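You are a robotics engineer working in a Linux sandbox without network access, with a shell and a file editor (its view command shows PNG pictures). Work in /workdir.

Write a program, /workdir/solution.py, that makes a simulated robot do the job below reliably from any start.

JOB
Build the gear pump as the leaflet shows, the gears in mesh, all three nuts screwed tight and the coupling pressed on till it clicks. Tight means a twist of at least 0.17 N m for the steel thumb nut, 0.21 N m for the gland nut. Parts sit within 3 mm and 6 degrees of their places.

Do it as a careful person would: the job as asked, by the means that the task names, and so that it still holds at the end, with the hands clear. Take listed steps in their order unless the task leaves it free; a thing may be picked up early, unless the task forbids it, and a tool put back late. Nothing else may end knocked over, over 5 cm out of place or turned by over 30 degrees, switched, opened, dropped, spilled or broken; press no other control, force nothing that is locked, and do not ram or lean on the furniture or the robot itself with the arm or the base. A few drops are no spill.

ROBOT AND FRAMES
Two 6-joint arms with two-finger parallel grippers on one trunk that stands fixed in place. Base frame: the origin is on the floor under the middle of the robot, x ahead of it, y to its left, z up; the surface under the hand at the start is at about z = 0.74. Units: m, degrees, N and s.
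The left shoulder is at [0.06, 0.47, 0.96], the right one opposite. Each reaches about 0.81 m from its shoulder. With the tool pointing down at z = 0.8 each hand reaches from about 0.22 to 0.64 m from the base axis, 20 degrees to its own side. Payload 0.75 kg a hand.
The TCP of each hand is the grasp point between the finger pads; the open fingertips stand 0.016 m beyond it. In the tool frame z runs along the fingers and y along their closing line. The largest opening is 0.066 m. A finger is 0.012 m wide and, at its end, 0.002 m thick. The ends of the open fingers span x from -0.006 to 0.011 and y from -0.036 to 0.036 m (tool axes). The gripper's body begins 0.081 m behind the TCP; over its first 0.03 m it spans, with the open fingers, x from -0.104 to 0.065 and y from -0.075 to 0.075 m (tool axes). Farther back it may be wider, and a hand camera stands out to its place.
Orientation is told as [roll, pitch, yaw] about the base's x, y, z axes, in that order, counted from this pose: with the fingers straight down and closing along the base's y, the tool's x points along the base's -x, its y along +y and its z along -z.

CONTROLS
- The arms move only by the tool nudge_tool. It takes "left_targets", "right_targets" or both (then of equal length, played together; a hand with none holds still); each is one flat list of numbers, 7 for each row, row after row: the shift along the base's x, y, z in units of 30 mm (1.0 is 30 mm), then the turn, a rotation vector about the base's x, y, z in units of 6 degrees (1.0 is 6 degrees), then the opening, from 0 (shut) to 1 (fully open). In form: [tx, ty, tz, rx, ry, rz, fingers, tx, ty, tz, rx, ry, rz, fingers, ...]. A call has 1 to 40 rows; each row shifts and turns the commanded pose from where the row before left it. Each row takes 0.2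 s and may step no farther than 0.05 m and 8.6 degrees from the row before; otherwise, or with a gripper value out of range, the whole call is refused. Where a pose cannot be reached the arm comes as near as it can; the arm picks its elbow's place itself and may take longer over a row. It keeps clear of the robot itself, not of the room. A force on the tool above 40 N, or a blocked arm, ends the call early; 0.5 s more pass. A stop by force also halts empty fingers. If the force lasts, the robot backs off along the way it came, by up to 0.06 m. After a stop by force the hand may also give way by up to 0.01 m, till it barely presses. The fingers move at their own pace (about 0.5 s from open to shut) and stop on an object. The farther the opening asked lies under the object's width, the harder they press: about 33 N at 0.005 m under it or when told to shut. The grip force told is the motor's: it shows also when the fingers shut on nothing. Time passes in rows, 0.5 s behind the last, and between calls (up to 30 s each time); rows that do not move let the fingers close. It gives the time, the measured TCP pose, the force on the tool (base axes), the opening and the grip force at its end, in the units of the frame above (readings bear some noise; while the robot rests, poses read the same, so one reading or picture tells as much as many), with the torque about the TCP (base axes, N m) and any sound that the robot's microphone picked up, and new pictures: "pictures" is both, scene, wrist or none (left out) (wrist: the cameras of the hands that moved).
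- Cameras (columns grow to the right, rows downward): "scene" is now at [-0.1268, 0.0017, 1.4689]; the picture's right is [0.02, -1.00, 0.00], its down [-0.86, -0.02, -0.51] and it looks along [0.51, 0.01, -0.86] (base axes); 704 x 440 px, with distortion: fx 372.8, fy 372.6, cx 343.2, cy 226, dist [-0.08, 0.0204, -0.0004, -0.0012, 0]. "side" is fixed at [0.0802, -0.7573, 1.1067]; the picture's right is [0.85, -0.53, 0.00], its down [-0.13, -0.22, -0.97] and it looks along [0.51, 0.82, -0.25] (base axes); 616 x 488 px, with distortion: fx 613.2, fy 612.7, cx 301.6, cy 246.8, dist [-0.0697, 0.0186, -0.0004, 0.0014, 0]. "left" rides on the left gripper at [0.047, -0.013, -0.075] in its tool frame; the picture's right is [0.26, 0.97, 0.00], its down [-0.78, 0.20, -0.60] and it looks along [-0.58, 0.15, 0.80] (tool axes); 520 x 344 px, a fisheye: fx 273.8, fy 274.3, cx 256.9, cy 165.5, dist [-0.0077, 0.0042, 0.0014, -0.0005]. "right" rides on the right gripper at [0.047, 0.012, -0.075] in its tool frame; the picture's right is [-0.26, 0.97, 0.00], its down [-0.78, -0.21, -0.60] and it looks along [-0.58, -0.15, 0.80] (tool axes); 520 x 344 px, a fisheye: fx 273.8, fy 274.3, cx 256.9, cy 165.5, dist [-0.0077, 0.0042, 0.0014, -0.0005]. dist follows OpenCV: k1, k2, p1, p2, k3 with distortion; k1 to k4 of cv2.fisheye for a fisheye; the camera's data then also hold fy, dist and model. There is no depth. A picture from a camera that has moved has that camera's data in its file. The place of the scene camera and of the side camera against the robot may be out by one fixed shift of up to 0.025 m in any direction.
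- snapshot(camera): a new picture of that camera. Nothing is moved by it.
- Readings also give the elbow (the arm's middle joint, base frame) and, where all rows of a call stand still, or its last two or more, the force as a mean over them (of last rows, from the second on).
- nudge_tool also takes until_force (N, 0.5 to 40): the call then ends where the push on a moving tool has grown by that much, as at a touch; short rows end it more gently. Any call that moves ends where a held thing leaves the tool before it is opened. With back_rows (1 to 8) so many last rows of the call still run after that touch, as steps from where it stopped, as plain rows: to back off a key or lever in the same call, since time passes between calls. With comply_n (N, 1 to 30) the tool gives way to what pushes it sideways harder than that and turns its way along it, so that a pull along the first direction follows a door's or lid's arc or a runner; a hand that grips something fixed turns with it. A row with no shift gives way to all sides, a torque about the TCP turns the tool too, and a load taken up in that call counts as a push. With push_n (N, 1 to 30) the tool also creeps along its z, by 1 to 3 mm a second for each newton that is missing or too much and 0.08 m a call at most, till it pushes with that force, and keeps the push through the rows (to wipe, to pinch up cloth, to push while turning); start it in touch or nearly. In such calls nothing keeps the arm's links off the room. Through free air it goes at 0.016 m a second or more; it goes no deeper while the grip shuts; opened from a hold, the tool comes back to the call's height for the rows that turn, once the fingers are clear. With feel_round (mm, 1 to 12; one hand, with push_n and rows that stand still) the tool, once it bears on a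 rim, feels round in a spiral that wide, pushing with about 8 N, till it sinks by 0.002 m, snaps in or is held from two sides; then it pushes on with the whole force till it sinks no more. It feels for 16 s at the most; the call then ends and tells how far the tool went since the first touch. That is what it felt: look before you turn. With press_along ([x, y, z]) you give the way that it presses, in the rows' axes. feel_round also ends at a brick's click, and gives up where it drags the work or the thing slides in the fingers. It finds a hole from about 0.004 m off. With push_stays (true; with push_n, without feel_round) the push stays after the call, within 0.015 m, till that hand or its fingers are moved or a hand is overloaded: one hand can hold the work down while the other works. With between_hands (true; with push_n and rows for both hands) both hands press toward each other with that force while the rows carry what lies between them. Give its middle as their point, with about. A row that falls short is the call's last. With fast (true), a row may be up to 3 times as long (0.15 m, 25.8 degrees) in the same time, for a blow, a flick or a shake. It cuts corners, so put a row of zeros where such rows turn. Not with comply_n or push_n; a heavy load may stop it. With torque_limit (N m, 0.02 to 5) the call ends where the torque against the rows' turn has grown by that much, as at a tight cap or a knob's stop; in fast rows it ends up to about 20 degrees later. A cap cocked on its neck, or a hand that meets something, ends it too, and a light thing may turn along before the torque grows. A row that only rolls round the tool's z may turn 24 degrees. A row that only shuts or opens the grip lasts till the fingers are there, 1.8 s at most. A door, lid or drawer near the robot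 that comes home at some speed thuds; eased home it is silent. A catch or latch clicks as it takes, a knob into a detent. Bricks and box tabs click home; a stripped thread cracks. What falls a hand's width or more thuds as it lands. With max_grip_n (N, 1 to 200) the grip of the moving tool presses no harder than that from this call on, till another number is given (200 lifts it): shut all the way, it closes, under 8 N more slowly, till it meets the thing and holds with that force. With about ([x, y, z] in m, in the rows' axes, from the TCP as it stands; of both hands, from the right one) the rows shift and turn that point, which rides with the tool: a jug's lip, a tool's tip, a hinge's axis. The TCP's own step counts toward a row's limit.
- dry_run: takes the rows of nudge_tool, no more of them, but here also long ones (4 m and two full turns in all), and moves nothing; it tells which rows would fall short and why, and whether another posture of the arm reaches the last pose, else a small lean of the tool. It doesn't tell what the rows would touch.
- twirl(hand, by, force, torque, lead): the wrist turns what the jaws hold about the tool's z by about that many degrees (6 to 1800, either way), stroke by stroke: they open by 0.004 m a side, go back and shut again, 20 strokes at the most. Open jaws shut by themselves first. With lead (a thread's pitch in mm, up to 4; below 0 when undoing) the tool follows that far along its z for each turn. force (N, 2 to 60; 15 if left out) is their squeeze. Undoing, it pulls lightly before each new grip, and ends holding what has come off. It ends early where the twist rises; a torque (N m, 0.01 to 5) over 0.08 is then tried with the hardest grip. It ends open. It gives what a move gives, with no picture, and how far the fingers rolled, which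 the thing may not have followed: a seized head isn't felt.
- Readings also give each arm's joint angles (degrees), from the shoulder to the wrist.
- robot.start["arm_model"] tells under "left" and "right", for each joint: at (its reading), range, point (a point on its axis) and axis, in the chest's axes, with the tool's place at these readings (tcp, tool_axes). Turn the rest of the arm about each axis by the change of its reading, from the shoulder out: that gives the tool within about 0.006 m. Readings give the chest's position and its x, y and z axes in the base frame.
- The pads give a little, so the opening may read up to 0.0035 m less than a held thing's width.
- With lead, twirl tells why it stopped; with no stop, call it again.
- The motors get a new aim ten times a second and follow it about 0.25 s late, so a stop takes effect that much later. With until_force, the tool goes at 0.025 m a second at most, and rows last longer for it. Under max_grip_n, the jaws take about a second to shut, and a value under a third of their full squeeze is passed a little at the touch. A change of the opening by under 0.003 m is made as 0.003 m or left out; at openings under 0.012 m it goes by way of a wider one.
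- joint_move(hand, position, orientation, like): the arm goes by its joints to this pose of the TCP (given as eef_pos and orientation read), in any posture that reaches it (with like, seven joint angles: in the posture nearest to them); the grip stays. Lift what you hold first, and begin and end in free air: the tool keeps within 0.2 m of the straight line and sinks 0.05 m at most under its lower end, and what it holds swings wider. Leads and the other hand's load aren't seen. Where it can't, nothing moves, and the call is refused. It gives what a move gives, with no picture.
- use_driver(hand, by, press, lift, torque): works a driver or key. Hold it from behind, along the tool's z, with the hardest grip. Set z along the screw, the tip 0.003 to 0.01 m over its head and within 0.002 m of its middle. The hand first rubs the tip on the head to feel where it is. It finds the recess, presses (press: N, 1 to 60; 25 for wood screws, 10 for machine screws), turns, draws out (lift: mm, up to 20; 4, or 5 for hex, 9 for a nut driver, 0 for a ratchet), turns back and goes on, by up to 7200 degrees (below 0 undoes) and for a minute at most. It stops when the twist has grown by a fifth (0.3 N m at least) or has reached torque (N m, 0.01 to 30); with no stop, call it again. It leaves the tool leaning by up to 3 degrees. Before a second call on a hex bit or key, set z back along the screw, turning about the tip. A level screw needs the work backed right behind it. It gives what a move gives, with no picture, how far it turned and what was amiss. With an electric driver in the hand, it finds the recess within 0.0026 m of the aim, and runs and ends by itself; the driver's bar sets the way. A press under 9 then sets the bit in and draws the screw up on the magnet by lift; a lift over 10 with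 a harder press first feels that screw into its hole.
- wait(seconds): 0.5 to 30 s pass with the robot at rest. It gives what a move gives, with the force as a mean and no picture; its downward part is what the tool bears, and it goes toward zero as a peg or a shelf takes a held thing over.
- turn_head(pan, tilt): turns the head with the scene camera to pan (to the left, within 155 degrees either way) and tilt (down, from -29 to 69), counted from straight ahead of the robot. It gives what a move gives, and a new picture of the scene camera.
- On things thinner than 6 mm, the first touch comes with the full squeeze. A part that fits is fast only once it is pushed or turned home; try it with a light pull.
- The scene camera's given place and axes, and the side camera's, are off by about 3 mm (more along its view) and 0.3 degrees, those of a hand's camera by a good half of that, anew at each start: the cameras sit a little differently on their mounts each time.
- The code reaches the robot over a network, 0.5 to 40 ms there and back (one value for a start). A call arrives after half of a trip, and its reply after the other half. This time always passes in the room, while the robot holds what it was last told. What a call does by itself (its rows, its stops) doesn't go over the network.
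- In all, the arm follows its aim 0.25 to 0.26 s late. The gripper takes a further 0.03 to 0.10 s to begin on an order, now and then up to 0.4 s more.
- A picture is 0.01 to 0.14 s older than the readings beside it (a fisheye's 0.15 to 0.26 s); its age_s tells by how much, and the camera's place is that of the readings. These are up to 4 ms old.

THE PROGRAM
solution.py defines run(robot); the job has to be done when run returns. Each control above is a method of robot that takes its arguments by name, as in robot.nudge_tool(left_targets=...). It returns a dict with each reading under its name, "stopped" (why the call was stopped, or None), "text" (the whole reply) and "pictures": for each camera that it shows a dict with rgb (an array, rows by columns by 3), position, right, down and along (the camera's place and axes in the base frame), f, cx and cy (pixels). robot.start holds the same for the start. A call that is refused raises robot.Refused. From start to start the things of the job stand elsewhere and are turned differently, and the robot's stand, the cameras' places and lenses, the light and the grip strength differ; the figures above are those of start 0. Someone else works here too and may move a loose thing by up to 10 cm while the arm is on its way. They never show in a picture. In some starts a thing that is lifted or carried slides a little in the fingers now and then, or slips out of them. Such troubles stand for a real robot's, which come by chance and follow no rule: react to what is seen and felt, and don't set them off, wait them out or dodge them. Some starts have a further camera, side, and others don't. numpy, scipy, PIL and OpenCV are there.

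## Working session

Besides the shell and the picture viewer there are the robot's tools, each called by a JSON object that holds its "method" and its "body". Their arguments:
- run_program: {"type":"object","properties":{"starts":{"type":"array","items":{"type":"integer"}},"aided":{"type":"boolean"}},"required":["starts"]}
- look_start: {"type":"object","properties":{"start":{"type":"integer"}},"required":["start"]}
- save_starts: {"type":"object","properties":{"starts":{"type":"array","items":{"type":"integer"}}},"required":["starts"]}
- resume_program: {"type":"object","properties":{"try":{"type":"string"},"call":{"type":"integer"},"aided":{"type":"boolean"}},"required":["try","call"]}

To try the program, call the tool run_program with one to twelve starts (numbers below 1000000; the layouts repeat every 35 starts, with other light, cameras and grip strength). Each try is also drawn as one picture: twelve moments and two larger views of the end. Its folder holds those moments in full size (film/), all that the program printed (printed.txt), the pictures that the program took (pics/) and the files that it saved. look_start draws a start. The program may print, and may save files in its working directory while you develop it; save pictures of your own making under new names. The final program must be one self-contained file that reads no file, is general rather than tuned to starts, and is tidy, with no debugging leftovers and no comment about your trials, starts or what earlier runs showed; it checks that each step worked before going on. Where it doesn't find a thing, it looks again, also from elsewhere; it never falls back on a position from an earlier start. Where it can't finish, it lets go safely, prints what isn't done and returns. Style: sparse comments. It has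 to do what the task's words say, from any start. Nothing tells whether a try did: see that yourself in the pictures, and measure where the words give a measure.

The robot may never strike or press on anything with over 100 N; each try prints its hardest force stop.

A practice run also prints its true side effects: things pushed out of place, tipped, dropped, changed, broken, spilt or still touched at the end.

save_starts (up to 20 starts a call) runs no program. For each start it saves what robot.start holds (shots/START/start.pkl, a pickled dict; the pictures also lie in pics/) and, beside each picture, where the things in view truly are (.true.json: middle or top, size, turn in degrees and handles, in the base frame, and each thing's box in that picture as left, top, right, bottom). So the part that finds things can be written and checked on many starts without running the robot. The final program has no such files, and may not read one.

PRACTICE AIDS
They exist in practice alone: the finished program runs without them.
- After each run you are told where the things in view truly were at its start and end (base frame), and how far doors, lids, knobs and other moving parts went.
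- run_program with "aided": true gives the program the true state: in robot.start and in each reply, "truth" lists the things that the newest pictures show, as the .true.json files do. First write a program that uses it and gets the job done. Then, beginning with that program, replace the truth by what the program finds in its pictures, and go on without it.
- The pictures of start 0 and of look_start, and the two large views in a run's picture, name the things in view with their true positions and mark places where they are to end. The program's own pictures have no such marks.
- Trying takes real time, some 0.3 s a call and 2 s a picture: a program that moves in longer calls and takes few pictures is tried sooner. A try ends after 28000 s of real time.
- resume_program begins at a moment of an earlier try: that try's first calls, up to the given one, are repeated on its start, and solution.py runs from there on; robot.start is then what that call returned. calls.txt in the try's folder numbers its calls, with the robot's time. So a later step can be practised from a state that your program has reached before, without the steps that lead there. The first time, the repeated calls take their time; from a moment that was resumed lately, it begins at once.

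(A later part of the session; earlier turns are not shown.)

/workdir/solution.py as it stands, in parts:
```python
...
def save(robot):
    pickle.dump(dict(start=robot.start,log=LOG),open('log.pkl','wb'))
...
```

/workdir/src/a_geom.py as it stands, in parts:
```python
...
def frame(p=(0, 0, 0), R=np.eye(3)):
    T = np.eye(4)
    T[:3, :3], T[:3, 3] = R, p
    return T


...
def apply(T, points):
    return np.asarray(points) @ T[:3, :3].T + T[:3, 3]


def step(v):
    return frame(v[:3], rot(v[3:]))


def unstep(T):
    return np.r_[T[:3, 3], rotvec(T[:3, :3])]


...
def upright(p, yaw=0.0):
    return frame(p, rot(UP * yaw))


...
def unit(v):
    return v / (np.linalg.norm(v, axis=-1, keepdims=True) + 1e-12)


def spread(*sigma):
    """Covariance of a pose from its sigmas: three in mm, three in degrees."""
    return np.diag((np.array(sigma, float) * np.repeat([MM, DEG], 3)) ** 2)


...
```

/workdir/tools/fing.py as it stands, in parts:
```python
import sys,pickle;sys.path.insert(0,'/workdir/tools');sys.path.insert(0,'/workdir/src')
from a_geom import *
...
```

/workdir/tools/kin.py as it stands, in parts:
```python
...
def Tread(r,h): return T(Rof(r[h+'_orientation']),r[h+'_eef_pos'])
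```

View /workdir/pics/m.png

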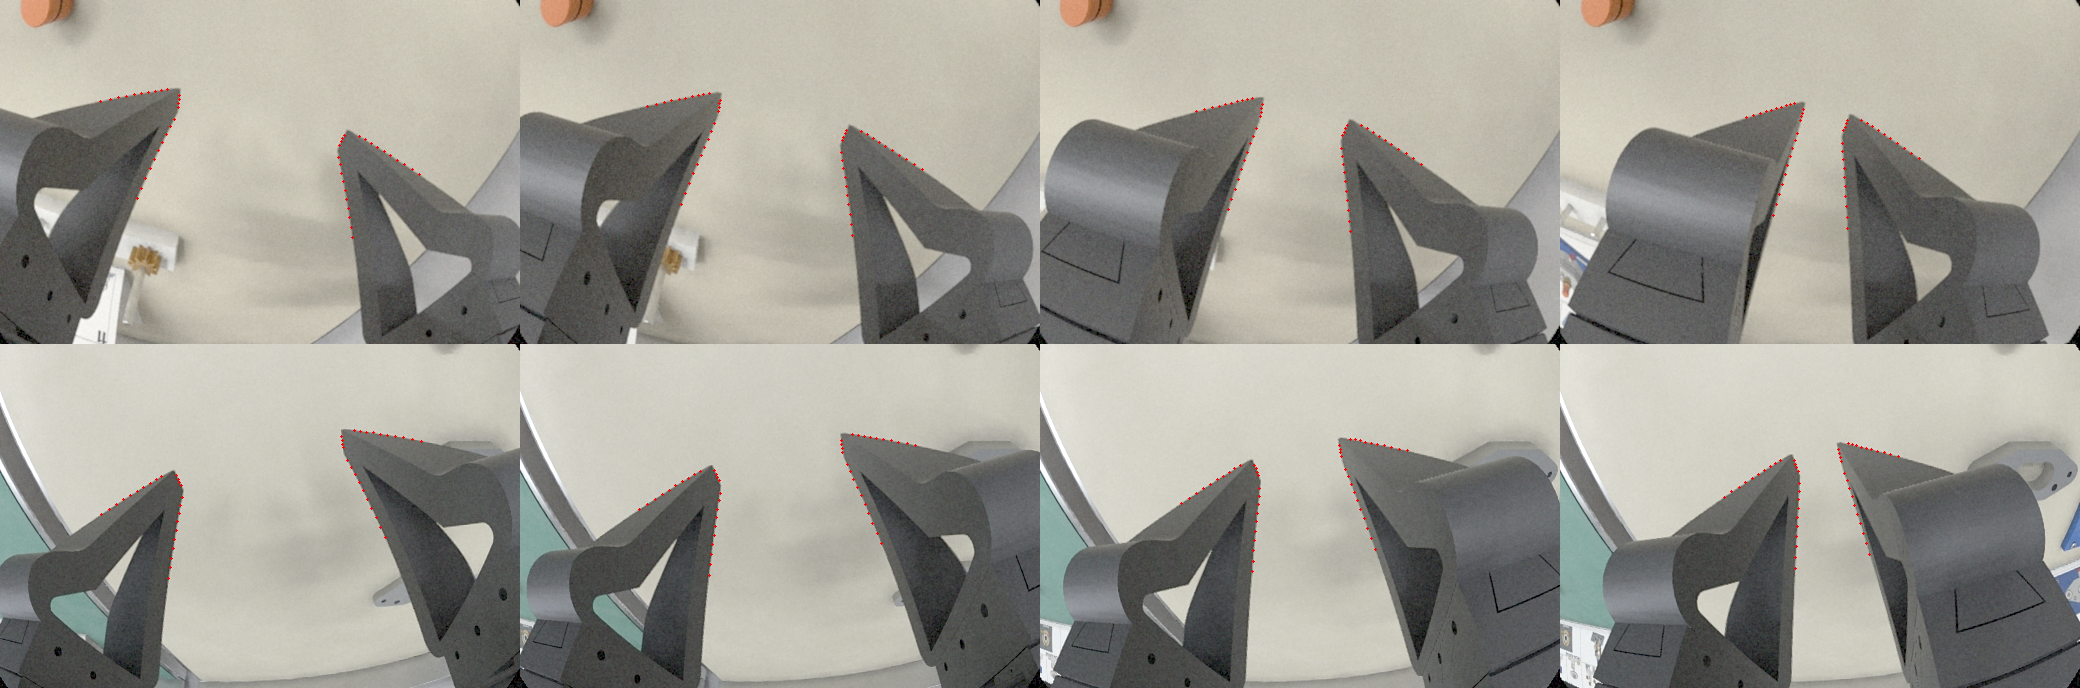

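```bash
cd /workdir
cat > src/b_vision.py <<'EOF'

# ---------------------------------------------------------------- pictures

class View:
    """One picture with its lens model."""

    def __init__(self, picture):
        self.rgb = np.asarray(picture["rgb"], np.float32)
        self.focal = np.array([picture["f"], picture.get("fy", picture["f"])])
        self.centre = np.array([picture["cx"], picture["cy"]])
        self.dist = np.r_[np.asarray(picture.get("dist", []), float), np.zeros(5)]
        self.fisheye = picture.get("model") == "fisheye"
        u, _, v = np.linalg.svd(np.array([picture[k] for k in ("right", "down", "along")], float).T)
        self.pose = frame(picture["position"], u @ v)
        self.free = np.zeros(self.rgb.shape[:2], np.uint8)
        self.free[3:-3, 3:-3] = 1
        soft = np.sqrt(cv2.GaussianBlur(self.rgb, (0, 0), 0.7) + 8)
        soft *= 10 / np.percentile(soft, 75, axis=(0, 1))
        self.dx = cv2.Scharr(soft.astype(np.float32), -1, 1, 0) / 32
        self.dy = cv2.Scharr(soft.astype(np.float32), -1, 0, 1) / 32
        self.noise = float(np.median(np.abs(self.dx))) * 1.5 + 0.005

    def project(self, X):
        d = self.dist
        if self.fisheye:
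            r = np.hypot(X[..., 0], X[..., 1]) + 1e-12
            a = np.arctan2(r, X[..., 2])
            xy = X[..., :2] * (a * np.polyval([*d[3::-1], 1], a * a) / r)[..., None]
        else:
            xy = X[..., :2] / np.maximum(X[..., 2:], 1e-3)
            xy = xy + self._radial(xy)
        return xy * self.focal + self.centre

    def _radial(self, xy):
        d, x, y = self.dist, xy[..., 0], xy[..., 1]
        r2 = np.minimum(x * x + y * y, 3.0)
        k = r2 * (d[0] + r2 * (d[1] + r2 * d[4]))
        return np.stack([x * k + 2 * d[2] * x * y + d[3] * (r2 + 2 * x * x),
                         y * k + 2 * d[3] * x * y + d[2] * (r2 + 2 * y * y)], -1)

    def rays(self, uv):
        bent = (np.asarray(uv, float) - self.centre) / self.focal
        if self.fisheye:
            r = np.linalg.norm(bent, axis=-1, keepdims=True) + 1e-12
            a = r
            for _ in range(5):
                a = r / np.polyval([*self.dist[3::-1], 1], a * a)
            return np.concatenate([bent / r * np.sin(a), np.cos(a)], -1)
        xy = bent
        for _ in range(10):
            xy = bent - self._radial(xy)
        return unit(np.concatenate([xy, np.ones_like(xy[..., :1])], -1))

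    def pixels(self, points):
        return self.project(apply(inv(self.pose), points))

    def on_level(self, uv, z):
        ray = self.rays(uv) @ self.pose[:3, :3].T
        return self.pose[:3, 3] + ray * (z - self.pose[2, 3]) / np.minimum(ray[..., 2:], -1e-3)

    def sample(self, image, uv, mode=cv2.INTER_LINEAR):
        uv = np.asarray(uv, np.float32)
        flat = uv.reshape(-1, uv.shape[-2], 2) if uv.ndim > 2 else uv[None]
        out = cv2.remap(image, flat[..., 0], flat[..., 1], mode)
        return out.reshape(uv.shape[:-1] + image.shape[2:])

    def is_free(self, uv):
        return self.sample(self.free, uv, cv2.INTER_NEAREST) > 0

    def cover(self, X, margin=3):
        """Marks the picture of the convex hull of X (camera axes) as hidden."""
        i, j = np.triu_indices(len(X), 1)
        t = np.linspace(0, 1, 7)[:, None, None]
        X = (X[i] * t + X[j] * (1 - t)).reshape(-1, 3)
        hull = cv2.convexHull(np.round(self.project(X[X[:, 2] > 0])).astype(np.int32))
        cv2.fillConvexPoly(self.free, hull, 0)
        cv2.polylines(self.free, [hull], True, 0, 2 * margin)

    def contrast(self, uv, normal, sign):
        """Edge strength across normal; sign says whether the far side is brighter (0: either)."""
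        g = (self.sample(self.dx, uv, cv2.INTER_CUBIC) * normal[..., :1]
             + self.sample(self.dy, uv, cv2.INTER_CUBIC) * normal[..., 1:])
        return np.where(g.sum(-1) * sign < 0, 0, np.linalg.norm(g, axis=-1)) * self.is_free(uv)


# ---------------------------------------------------------------- shapes and their fit

def circle(x, y, r, n=40):
    a = np.arange(n) * 2 * np.pi / n
    return np.stack([x + r * np.cos(a), y + r * np.sin(a)], 1)


class Shape:
    """Edges and convex blocks of a thing, given in mm; outlines run anticlockwise."""

    def __init__(self):
        self.edges = np.zeros((0, 8))
        self.blocks = []

    def line(self, points, sign=0, weight=1.0, closed=True, gap=1.0):
        points = np.asarray(points, float)
        if closed:
            points = np.vstack([points, points[:1]])
        along = np.r_[0, np.cumsum(np.linalg.norm(np.diff(points, axis=0), axis=1))]
        n = max(3, int(along[-1] / gap))
        s = (np.arange(n) + 0.5) * along[-1] / n
        k = np.searchsorted(along, s) - 1
        tangent = unit(points[k + 1] - points[k])
        at = points[k] + tangent * (s - along[k])[:, None]
        self.edges = np.vstack([self.edges, np.c_[at * MM, tangent, np.full(n, sign), np.full(n, weight)]])
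        return self

    def rim(self, outline, z, sign=0, weight=1.0):
        return self.line(np.c_[outline, np.full(len(outline), z)], sign, weight)

    def block(self, outline, z0, z1, top=1.0, foot=1.0, side=1.0):
        for z, weight in ((z1, top), (z0, foot)):
            if weight:
                self.rim(outline, z, weight=weight)
        outline = outline * MM
        run = np.roll(outline, -1, 0) - outline
        normal = unit(np.c_[run[:, 1], -run[:, 0]])
        planes = np.vstack([np.c_[normal, np.zeros(len(run)), (normal * outline).sum(1)],
                            [0, 0, 1, z1 * MM], [0, 0, -1, -z0 * MM]])
        self.blocks.append((outline, planes, z0 * MM, z1 * MM, side))
        return self

    def outline_from(self, eye):
        """All edges, with the blocks' upright silhouettes as they are seen from eye."""
        rows = [self.edges]
        for outline, planes, z0, z1, side in self.blocks:
            facing = planes[:-2, :3] @ eye > planes[:-2, 3]
            for k in np.nonzero(facing != np.roll(facing, 1))[0] if side else ():
                z = np.arange(z0 + MM, z1 - 0.9 * MM, MM)
                rows.append(np.array([[*outline[k], h, 0, 0, 1, 0, side] for h in z]).reshape(-1, 8))
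        return np.vstack(rows)

    def hides(self, eye, points):
        hidden = np.zeros(len(points), bool)
        for _, planes, *_ in self.blocks:
            start = planes[:, :3] @ eye - planes[:, 3] + 0.15 * MM
            rate = (points - eye) @ planes[:, :3].T
            t = -start / np.where(np.abs(rate) < 1e-12, 1e-12, rate)
            enter = np.where(rate < 0, t, 0).max(1)
            hidden |= enter < np.minimum(np.where(rate >= 0, t, 1).min(1), 1)
        return hidden


class Outline:
    """The visible edge points of some placed shapes, in the frame that is being fitted."""

    def __init__(self, view, T, things, screens=(), spacing=2.5):
        eye = inv(T)[:3, 3]
        rows = []
        for shape, place in things:
            e = shape.outline_from(apply(inv(place), eye))
            rows.append(np.c_[apply(place, e[:, :3]), e[:, 3:6] @ place[:3, :3].T, e[:, 6:]])
        e = np.vstack(rows)
        X = apply(T, e[:, :3])
        uv = view.project(X)
        run = view.project(apply(T, e[:, :3] + e[:, 3:6] * MM)) - uv
        length = np.linalg.norm(run, axis=1)
        keep = view.is_free(uv) & (X[:, 2] > 0.01)
        keep &= np.diff(np.floor(np.cumsum(np.minimum(length / spacing, 1))), prepend=0) > 0
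        for shape, place in [*things, *screens]:
            k = np.nonzero(keep)[0]
            keep[k] = ~shape.hides(apply(inv(place), eye), apply(inv(place), e[k, :3]))
        self.points, self.sign, self.weight = e[keep, :3], e[keep, 6], e[keep, 7]
        self.uv, self.tangent = uv[keep], unit(run[keep])
        self.normal = np.c_[-self.tangent[:, 1], self.tangent[:, 0]]

    def __len__(self):
        return len(self.points)

    def slopes(self, view, T):
        """Picture motion of each point for a small step of the frame."""
        moved = [view.project(apply(T @ step(d), self.points)) for d in np.eye(6) * 1e-5]
        return (np.stack(moved, -1) - self.uv[..., None]) / 1e-5

    def match(self, view, reach):
        """Offset along the normal to the likeliest edge within reach pixels, and its quality."""
        s = np.arange(-reach - 1, reach + 1.01, 0.5)
        uv = self.uv[:, None] + s[:, None] * self.normal[:, None]
        g = np.mean([view.contrast(uv + t * self.tangent[:, None], self.normal[:, None], self.sign[:, None])
                     for t in (-1.0, 0.0, 1.0)], 0)
        a, b, c = g[:, :-2], g[:, 1:-1], g[:, 2:]
        quality = b * b / (b * b + (5 * view.noise) ** 2) * ((b > a) & (b >= c) & (np.minimum(a, c) > 0))
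        k = (quality * b ** 0.3 * np.exp(-(s[1:-1] / reach) ** 2)).argmax(1)
        i = np.arange(len(k))
        a, b, c = a[i, k], b[i, k], c[i, k]
        return s[1:-1][k] + 0.25 * (a - c) / np.minimum(a - 2 * b + c, -1e-9), quality[i, k]

    def shifts(self, view, reach, count):
        """The picture shifts at which the outline lies best on edges."""
        s = np.arange(-reach, reach + 0.1, 1.0)
        grid = np.stack(np.meshgrid(s, s), -1).reshape(-1, 2)
        k = np.unique(np.linspace(0, len(self) - 1, 250).astype(int))
        g = view.contrast(self.uv[k, None] + grid, self.normal[k, None], self.sign[k, None])
        score = (self.weight[k] @ (g / (g + 8 * view.noise))).reshape(len(s), len(s))
        score = cv2.GaussianBlur(score, (0, 0), 0.8)
        peaks = np.nonzero((score == ndimage.maximum_filter(score, 5)).ravel())[0]
        return grid[peaks[np.argsort(-score.ravel()[peaks])[:count]]]


class Fit:
    """A fitted pose; info is what the picture tells of it, support the share of edges found."""

    def __init__(self, pose, info=np.zeros((6, 6)), support=0.0, count=0.0, strain=0.0):
        self.pose, self.info, self.support, self.count, self.strain = pose, info, support, count, strain


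def fit(view, guess, cov, things, screens=(), search=0, tries=3, reach=4.0):
    """Fits the pose (world axes) of placed shapes; cov is the doubt about guess in its own axes."""
    T0 = inv(view.pose) @ guess
    prior = np.linalg.inv(cov + np.eye(6) * 1e-12)

    def outline(T):
        back = inv(view.pose @ T)
        return Outline(view, T, things, [(shape, back @ place) for shape, place in screens])

    def settle(T):
        for r in (reach, reach, (reach + 2) / 2, 2.0, 1.5, 1.5):
            o = outline(T)
            if len(o) < 8:
                return Fit(guess)
            offset, quality = o.match(view, r)
            J = np.einsum("ni,nij->nj", o.normal, o.slopes(view, T))
            off, d = unstep(inv(T0) @ T), np.zeros(6)
            for width in (r, r / 2, r / 3, r / 3):
                w = o.weight * quality / (1 + ((offset - J @ d) / width) ** 2) ** 2
                info = (J.T * w) @ J / 0.8 ** 2
                d = np.linalg.solve(info + prior, (J.T * w) @ offset / 0.8 ** 2 - prior @ off)
            T = T @ step(d)
        found = (o.weight * quality) @ (np.abs(offset - J @ d) < 0.8)
        return Fit(view.pose @ T, info, found / o.weight.sum(), found, (off + d) @ prior @ (off + d))

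    starts = [T0]
    o = outline(T0)
    if search and len(o) >= 8:
        J = o.slopes(view, T0).reshape(-1, 6)
        gain = np.linalg.solve(J.T @ J * 10 / len(o) + prior, J.T * 10 / len(o))
        starts += [T0 @ step(gain @ np.tile(s, len(o))) for s in o.shifts(view, search, tries)]
    return max((settle(T) for T in starts), key=lambda f: f.count * f.support - 0.5 * f.strain)

EOF
cat > tools/dev.py <<'EOF'
import sys,pickle,glob,json,os
sys.path.insert(0,'/workdir/tools')
def load_src(pattern='[a-y]_*.py'):
    g={}
    code=''.join(open(f).read() for f in sorted(glob.glob('/workdir/src/'+pattern)))
    open('/tmp/_src.py','w').write(code)
    exec(compile(code,'/tmp/_src.py','exec'),g);return g
globals().update({k:v for k,v in load_src().items() if not k.startswith('__')})
from PIL import Image
np.set_printoptions(precision=2,suppress=True,linewidth=200)
def bright(v): return (255*(v.rgb/max(120,np.percentile(v.rgb,98))).clip(0,1)**.7).astype(np.uint8)
def draw(v,items,scale=2,crop=None,mask=True,text=''):
    im=bright(v)
    if mask: im[v.free==0]=(im[v.free==0]*[.8,.8,1]).astype(np.uint8)
    x0,y0,x1,y1=crop or (0,0,im.shape[1],im.shape[0])
    im=cv2.resize(im[y0:y1,x0:x1],None,fx=scale,fy=scale,interpolation=cv2.INTER_CUBIC)
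    for it in items:
        pose,things=it[:2];screens=it[2] if len(it)>2 else ()
        T=inv(v.pose)@pose;o=Outline(v,T,things,[(s,inv(pose)@p) for s,p in screens])
        if not len(o):continue
        off,q=o.match(v,1.5)
        for u,a,b in zip(o.uv,off,q):
            c=(0,255,0) if abs(a)<.8 and b>.4 else (255,0,0)
            p=((u-[x0,y0])+.5)*scale-.5
            cv2.circle(im,(int(p[0]*16),int(p[1]*16)),int(8*max(1,scale*.5)),c,-1,cv2.LINE_AA,4)
    cv2.putText(im,text,(3,14),0,.5,(255,255,0),1,cv2.LINE_AA)
    return im
def sheet(ims,cols,out='/workdir/pics/m.png'):
    h=max(i.shape[0] for i in ims);w=max(i.shape[1] for i in ims);rows=(len(ims)+cols-1)//cols
    M=np.zeros((rows*h,cols*w,3),np.uint8)
    for k,i in enumerate(ims):M[k//cols*h:k//cols*h+i.shape[0],k%cols*w:k%cols*w+i.shape[1]]=i
    Image.fromarray(M).save(out)
def show(v6): return np.asarray(v6)/np.repeat([MM,DEG],3)
EOF
cat > tools/jig0.py <<'EOF'
from dev import *
import kin
FH=[np.array([[8.7,0,16],[8.7,2.3,16],[-.9,0,16],[-.9,2.3,16],[22,29,-48],[22,5,-48],[-28,7,-60],[-28,30,-60]])*MM,
    np.array([[x,y,z] for x,z in((20,-43),(27,-45),(31,-52),(29,-60),(25,-72),(-24,-72),(-28,-55)) for y in(5,33)])*MM]
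def handview(r,h,mount):
    v=View(r['pictures'][h]);v.pose=v.pose@step(mount);v.tool=kin.Tread(r,h);w=r[h+'_grip_width']
    for sy in(-1,1):
        for H in FH: v.cover(apply(inv(v.pose)@v.tool,H*[1,sy,1]+[0,sy*w/2,0]))
    return v
MOUNT={'left':np.r_[np.array([-1.7,-.69,-2.4])*MM,np.array([.14,.05,-.04])*DEG],'right':np.r_[np.array([-.97,.26,-1.6])*MM,np.array([.19,-.08,-.04])*DEG]}
def lozenge(hw,fl,ey,er):
    d=np.array([hw,fl-ey]);a=np.arctan2(d[1],d[0])+np.arccos(er/np.linalg.norm(d))
    t=np.linspace(a,np.pi-a,14);half=np.vstack([[hw,fl],np.c_[er*np.cos(t),ey+er*np.sin(t)],[-hw,fl]]);return np.vstack([half,-half])
def rect(x0,x1,y0,y1): return np.array([[x0,y0],[x1,y0],[x1,y1],[x0,y1]],float)
P0=dict(px=55,py=90,pz=10,sx=40,sy=79,sr=4.5,sz=11,hw=28,fl=27,ey=56,er=11,bz=40,by=12.5,br=8,dx=14,dy=37.5,dr=4.2,ty=56,tr=2.5,tz=85,lx0=-50,lx1=-40,ly0=15,ly1=66)
def jig(p):
    class o:pass
    o.__dict__;p=type('P',(),p)
    s=Shape().block(rect(-p.px,p.px,-p.py,p.py),0,p.pz,top=.6)
    s.rim(rect(p.lx0,p.lx1,p.ly0,p.ly1),p.pz,-1)
    for a in(-1,1):
        for b in(-1,1): s.rim(circle(a*p.sx,b*p.sy,p.sr),p.sz,-1,.5)
    s.block(lozenge(p.hw,p.fl,p.ey,p.er),p.pz,p.bz,foot=0,side=.3)
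    for b in(-1,1):
        s.rim(circle(0,b*p.by,p.br),p.bz,1,1.5).rim(circle(p.dx,b*p.dy,p.dr),p.bz,1,1.5)
        s.block(circle(0,b*p.ty,p.tr,24),p.bz,p.tz,top=.5,foot=0,side=.5)
    s.block(rect(-52,52,-8,8),p.pz+6,p.pz+22,0,0,0)
    return s
if __name__=='__main__':
    D=pickle.load(open('/workdir/runs/005_start0/log.pkl','rb'))
    V=[handview(e['r'],e['h'],MOUNT[e['h']]) for e in D['log'] if e['tag']=='jig']
    S=jig(P0);J=upright([.57,.03,.74]);ims=[]
    import time;t=time.time()
    for i,v in enumerate(V):
        f=fit(v,J,spread(10,10,15,3,3,2),[(S,np.eye(4))],search=45,tries=6,reach=6)
        print(i,show(unstep(inv(J)@f.pose)),round(f.support,2),int(f.count))
        ims.append(draw(v,[(f.pose,[(S,np.eye(4))])],1,text=str(i)))
    print(time.time()-t)
    sheet(ims,4)
EOF
cd tools; python3 jig0.py
```

```text
0 [ 1.44  3.83  2.49  1.18  1.19 -1.68] 0.54 228
1 [ 3.55  3.02  0.64  1.36  0.55 -0.68] 0.58 301
2 [12.78  0.41 13.54 -1.98 -2.56 -2.15] 0.27 125
3 [ 2.59  5.4   2.01  1.57  0.43 -0.02] 0.54 141
4 [ 3.08  1.55  2.29  0.71 -0.28 -1.42] 0.54 130
5 [-1.73  4.68  2.09  1.44  3.99 -0.9 ] 0.54 218
6 [-3.89  3.29  3.9   2.04  5.43 -0.17] 0.46 121
7 [32.7  16.35 19.53  0.25 -1.32  2.38] 0.41 71
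8 [ 0.74 -0.34 -0.07 -0.14  0.26 -3.77] 0.49 266
9 [ 3.82 -1.36 -2.53 -2.69 -0.29 -2.75] 0.48 210
10 [-1.68  0.99  2.91  0.9  -2.07 -1.52] 0.58 226
11 [ 1.93  2.33  2.71  1.34 -2.88 -1.2 ] 0.43 246
12 [21.22 -2.35 15.84 -1.11 -4.62 -2.12] 0.25 97
13 [ 6.93 -1.54  2.27  1.78 -3.04 -1.59] 0.34 167
14 [ 0.61  0.17  5.94  1.98  3.68 -2.74] 0.54 118
15 [ 2.65  2.91  2.31  1.48 -0.86 -2.04] 0.42 88
16 [ 7.31 -1.97  4.47  0.52 -0.63 -4.25] 0.47 219
17 [ 9.63 -7.02  1.24  0.16 -1.94 -4.05] 0.46 250
18 [ 8.56 -2.86  6.53  0.92 -2.93 -4.11] 0.53 204
6.33874249458313
```

View /workdir/pics/m.png

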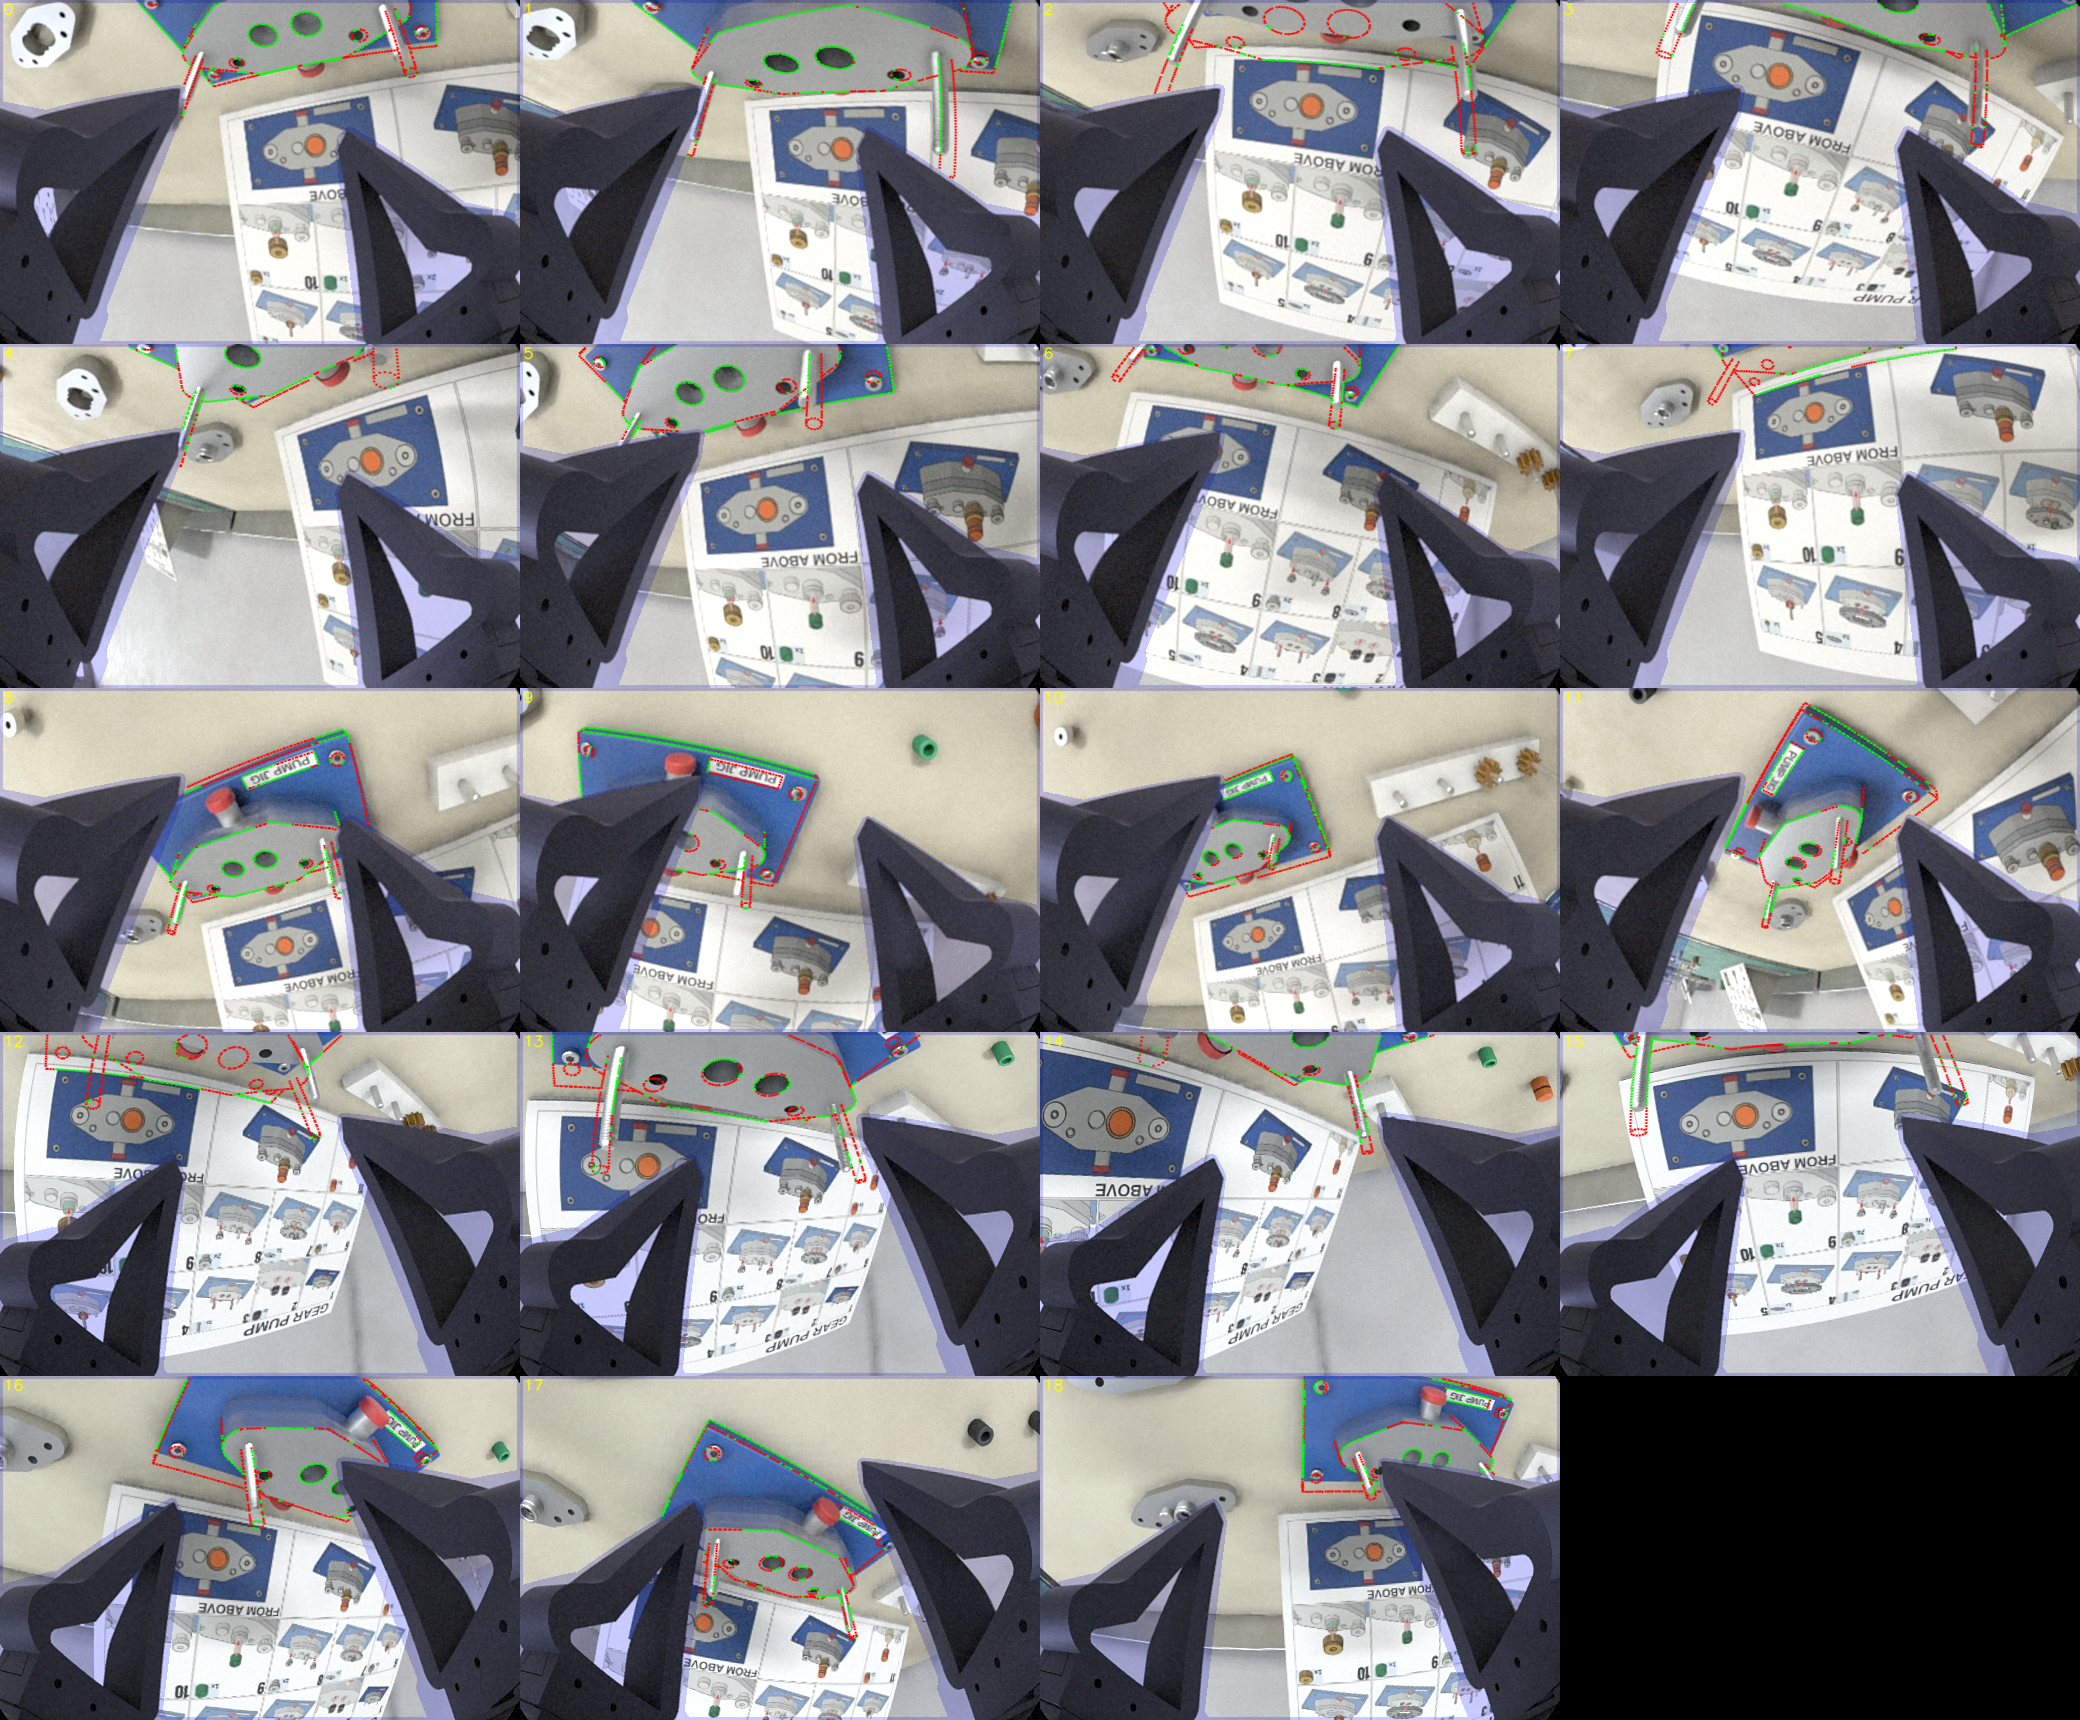

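```bash
cd /workdir/tools; cat > ba.py <<'EOF'
from dev import *
def ba(V,poses,build,P,fixed=(),reaches=(6,6,5,4,4,3,3,2,2,1.5,1.5),psig=3.,covs=None,screens=None,verbose=True):
    P=dict(P);names=[k for k in P if k not in fixed];n=len(names);P0=dict(P);poses=list(poses);poses0=list(poses)
    I=np.eye(4)
    for r in reaches:
        S=build(P);Sd=[[build({**P,k:P[k]+sg*1e-5}) for sg in(1,-1)] for k in names]
        rows=[];sup=[]
        for i,v in enumerate(V):
            T=inv(v.pose)@poses[i];sc=[(s,inv(poses[i])@p) for s,p in (screens[i] if screens else ())]
            o=Outline(v,T,[(S,I)],sc)
            if len(o)<5: rows.append(None);sup.append(0);continue
            off,q=o.match(v,r)
            Jp=np.einsum('ni,nij->nj',o.normal,o.slopes(v,T));Jg=np.zeros((len(o),n))
            eye=inv(T)[:3,3];e=S.outline_from(eye)
            from scipy.spatial import cKDTree
            idx=cKDTree(e[:,:3]).query(o.points)[1]
            for j in range(n):
                for sg,Sx in zip((1,-1),Sd[j]):
                    e2=Sx.outline_from(eye)
                    if e2.shape==e.shape and np.abs(e2-e)[:,:3].max()<1e-6:
                        Jg[:,j]=sg*((v.project(apply(T,e2[idx,:3]))-o.uv)*o.normal).sum(1)/1e-5;break
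            rows.append((Jp,Jg,off,q*o.weight));sup.append(((np.abs(off)<.8)*q*o.weight).sum()/o.weight.sum())
        d=np.zeros(n+6*len(V))
        for width in(r,r/2,r/3,r/3):
            H=np.zeros((len(d),len(d)));b=np.zeros(len(d))
            H[:n,:n]+=np.eye(n)/psig**2;b[:n]-=np.array([P[k]-P0[k] for k in names])/psig**2
            for i,row in enumerate(rows):
                ix=np.r_[np.arange(n),n+6*i+np.arange(6)];pr=np.linalg.inv(covs[i] if covs else spread(10,10,10,3,3,3))
                H[np.ix_(ix[n:],ix[n:])]+=pr;b[ix[n:]]-=pr@unstep(inv(poses0[i])@poses[i])
                if row is None:continue
                Jp,Jg,off,w=row;J=np.c_[Jg,Jp];w=w/(1+((off-J@d[ix])/width)**2)**2/.5**2
                H[np.ix_(ix,ix)]+=(J.T*w)@J;b[ix]+=(J.T*w)@off
            d=np.linalg.solve(H,b)
        for j,k in enumerate(names):P[k]+=d[j]
        poses=[p@step(d[n+6*i:n+6*i+6]) for i,p in enumerate(poses)]
    sd=np.sqrt(np.diag(np.linalg.inv(H))[:n])
    if verbose: print(' '.join(f'{k}={P[k]:.2f}({s:.2f})' for k,s in zip(names,sd)));print('support',np.array(sup))
    return P,poses
EOF
cat > jig1.py <<'EOF'
from jig0 import *
from ba import ba
D=pickle.load(open('/workdir/runs/005_start0/log.pkl','rb'))
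E=[(e['r'],e['h']) for e in D['log'] if e['tag']=='jig'];E=[E[i] for i in(0,1,5,8,9,10,11,13,16,17,18)]
L=pickle.load(open('/workdir/runs/004_start0/log.pkl','rb'));E+=[(L[i],'left') for i in(2,3,4,7,8)]+[(L[-1],'right')]
V=[handview(r,h,MOUNT[h]) for r,h in E]
P={**P0,'px':53,'ty':55,'tz':78,'dy':36}
J=upright([.57,.03,.74])
for it in range(3):
    S=jig(P)
    poses=[fit(v,J,spread(10,10,15,3,3,2),[(S,np.eye(4))],search=45,tries=6,reach=6).pose for v in V]
    P,poses=ba(V,poses,jig,P,fixed=['py'])
pickle.dump((P,poses),open('/tmp/jig.pkl','wb'))
S=jig(P)
for p in poses:print(show(unstep(inv(J)@p)))
sheet([draw(V[i],[(poses[i],[(S,np.eye(4))])],2,crop=(60,0,520,230),text=str(i)) for i in(0,1,3,4,7,8)],2)
EOF
time python3 jig1.py
```

```text
px=50.71(0.03) pz=9.59(0.08) sx=39.37(0.05) sy=78.61(0.05) sr=5.00(0.03) sz=13.90(0.09) hw=27.64(0.03) fl=26.49(0.08) ey=53.01(0.08) er=12.98(0.06) bz=40.08(0.08) by=12.30(0.02) br=7.82(0.01) dx=13.76(0.03) dy=35.35(0.03) dr=3.54(0.02) ty=54.81(0.04) tr=1.33(0.02) tz=76.37(0.15) lx0=-47.94(0.04) lx1=-37.42(0.04) ly0=16.02(0.09) ly1=66.22(0.08)
support [0.85 0.77 0.8  0.87 0.87 0.86 0.72 0.8  0.71 0.81 0.79 0.82 0.84 0.89 0.83 0.78 0.89]
px=50.71(0.03) pz=9.58(0.08) sx=39.37(0.05) sy=78.61(0.05) sr=5.00(0.03) sz=13.90(0.09) hw=27.64(0.03) fl=26.51(0.08) ey=53.01(0.08) er=12.99(0.06) bz=40.08(0.08) by=12.30(0.02) br=7.81(0.01) dx=13.77(0.03) dy=35.35(0.03) dr=3.55(0.02) ty=54.81(0.04) tr=1.35(0.02) tz=76.07(0.14) lx0=-47.94(0.04) lx1=-37.42(0.04) ly0=16.02(0.09) ly1=66.22(0.08)
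support [0.85 0.77 0.8  0.86 0.87 0.86 0.72 0.8  0.71 0.81 0.79 0.82 0.84 0.89 0.83 0.77 0.89]
px=50.71(0.03) pz=9.57(0.08) sx=39.37(0.05) sy=78.61(0.05) sr=5.00(0.03) sz=13.89(0.09) hw=27.64(0.03) fl=26.51(0.08) ey=53.01(0.08) er=12.99(0.06) bz=40.06(0.08) by=12.30(0.02) br=7.82(0.01) dx=13.77(0.03) dy=35.35(0.03) dr=3.54(0.02) ty=54.80(0.04) tr=1.36(0.02) tz=75.52(0.14) lx0=-47.94(0.04) lx1=-37.43(0.04) ly0=16.01(0.09) ly1=66.21(0.08)
support [0.85 0.77 0.8  0.86 0.87 0.86 0.73 0.79 0.72 0.81 0.79 0.82 0.84 0.89 0.83 0.77 0.9 ]
[ 1.4   3.94  3.11  0.96  0.56 -1.59]
[ 3.16  3.14  0.96  1.32  0.27 -1.09]
[ 0.18  4.76  2.57  0.89  0.81 -1.61]
[-1.97  1.33  2.61  0.64  0.88 -1.77]
[-2.79  0.17  2.77  0.17  1.08 -1.8 ]
[-5.38  1.18  4.72 -0.3   1.24 -1.97]
[-1.8   2.    3.38  0.17  0.47 -2.1 ]
[ 1.46 -1.53  2.88  2.32  3.07 -3.19]
[ 4.04 -1.91  5.8   2.01  2.56 -3.48]
[ 2.8  -6.71  3.71  1.32  2.31 -3.87]
[ 4.43 -2.5   6.84  1.78  1.94 -3.78]
[-5.58 -1.02  5.56  0.02  0.78 -1.94]
[-4.35  0.69  3.92  0.06  0.93 -1.83]
[-2.98  0.25  3.03  0.04  1.14 -1.77]
[-3.49  1.23  5.31  0.3   1.16 -1.65]
[-2.44  3.14  2.86  0.42  1.2  -1.65]
[ 1.15 -8.81  2.67  0.96  1.9  -3.85]
real	0m27.697s
user	0m33.509s
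sys	0m1.632s
```

View /workdir/pics/m.png

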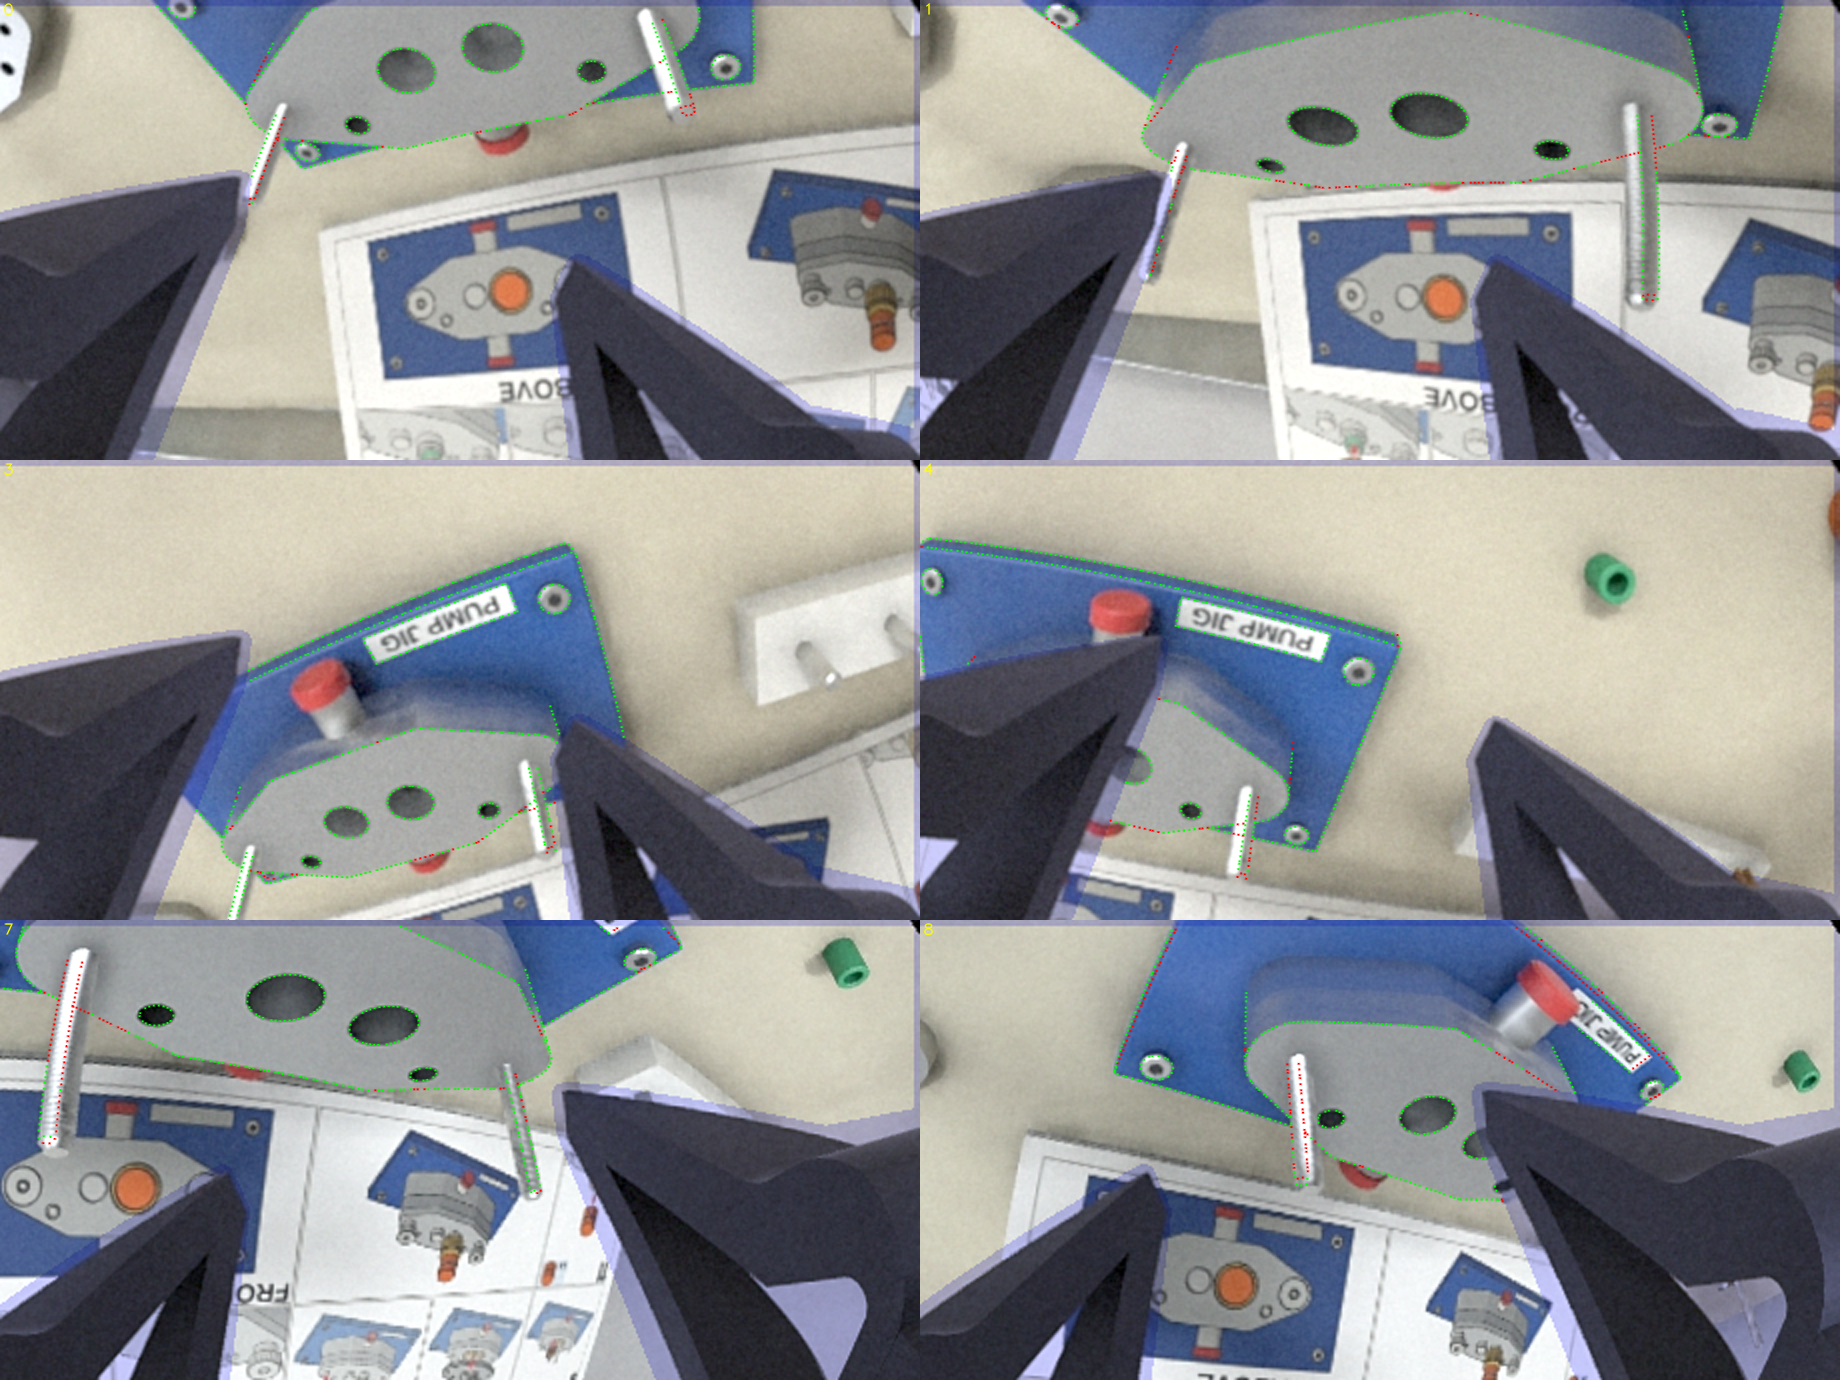

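```bash
cd /workdir; python3 - <<'EOF'
from PIL import Image
def c(f,cx,cy,w,h,s): 
    i=Image.open(f).crop((cx-w//2,cy-h//2,cx+w//2,cy+h//2));return i.resize((int(i.width*s),int(i.height*s)),Image.BICUBIC)
M=Image.new('RGB',(1600,800))
d='runs/005_start0/pics/'
L=[(d+'176_right.png',243,104,80,80,5),(d+'171_right.png',238,66,100,100,4),(d+'145_left.png',268,106,100,100,4),(d+'149_left.png',264,132,66,66,6),
(d+'134_left.png',351,80,100,100,4),(d+'134_left.png',228,110,66,66,6),(d+'138_left.png',290,160,160,160,2.5),('shots/0/pics/000_side.png',228,380,40,40,10)]
for k,a in enumerate(L): M.paste(c(*a),(400*(k%4),400*(k//4)))
M.point(lambda v:min(255,int(255*(v/200)**.8))).save('pics/m.png')
EOF
```

```text
(no output)
```

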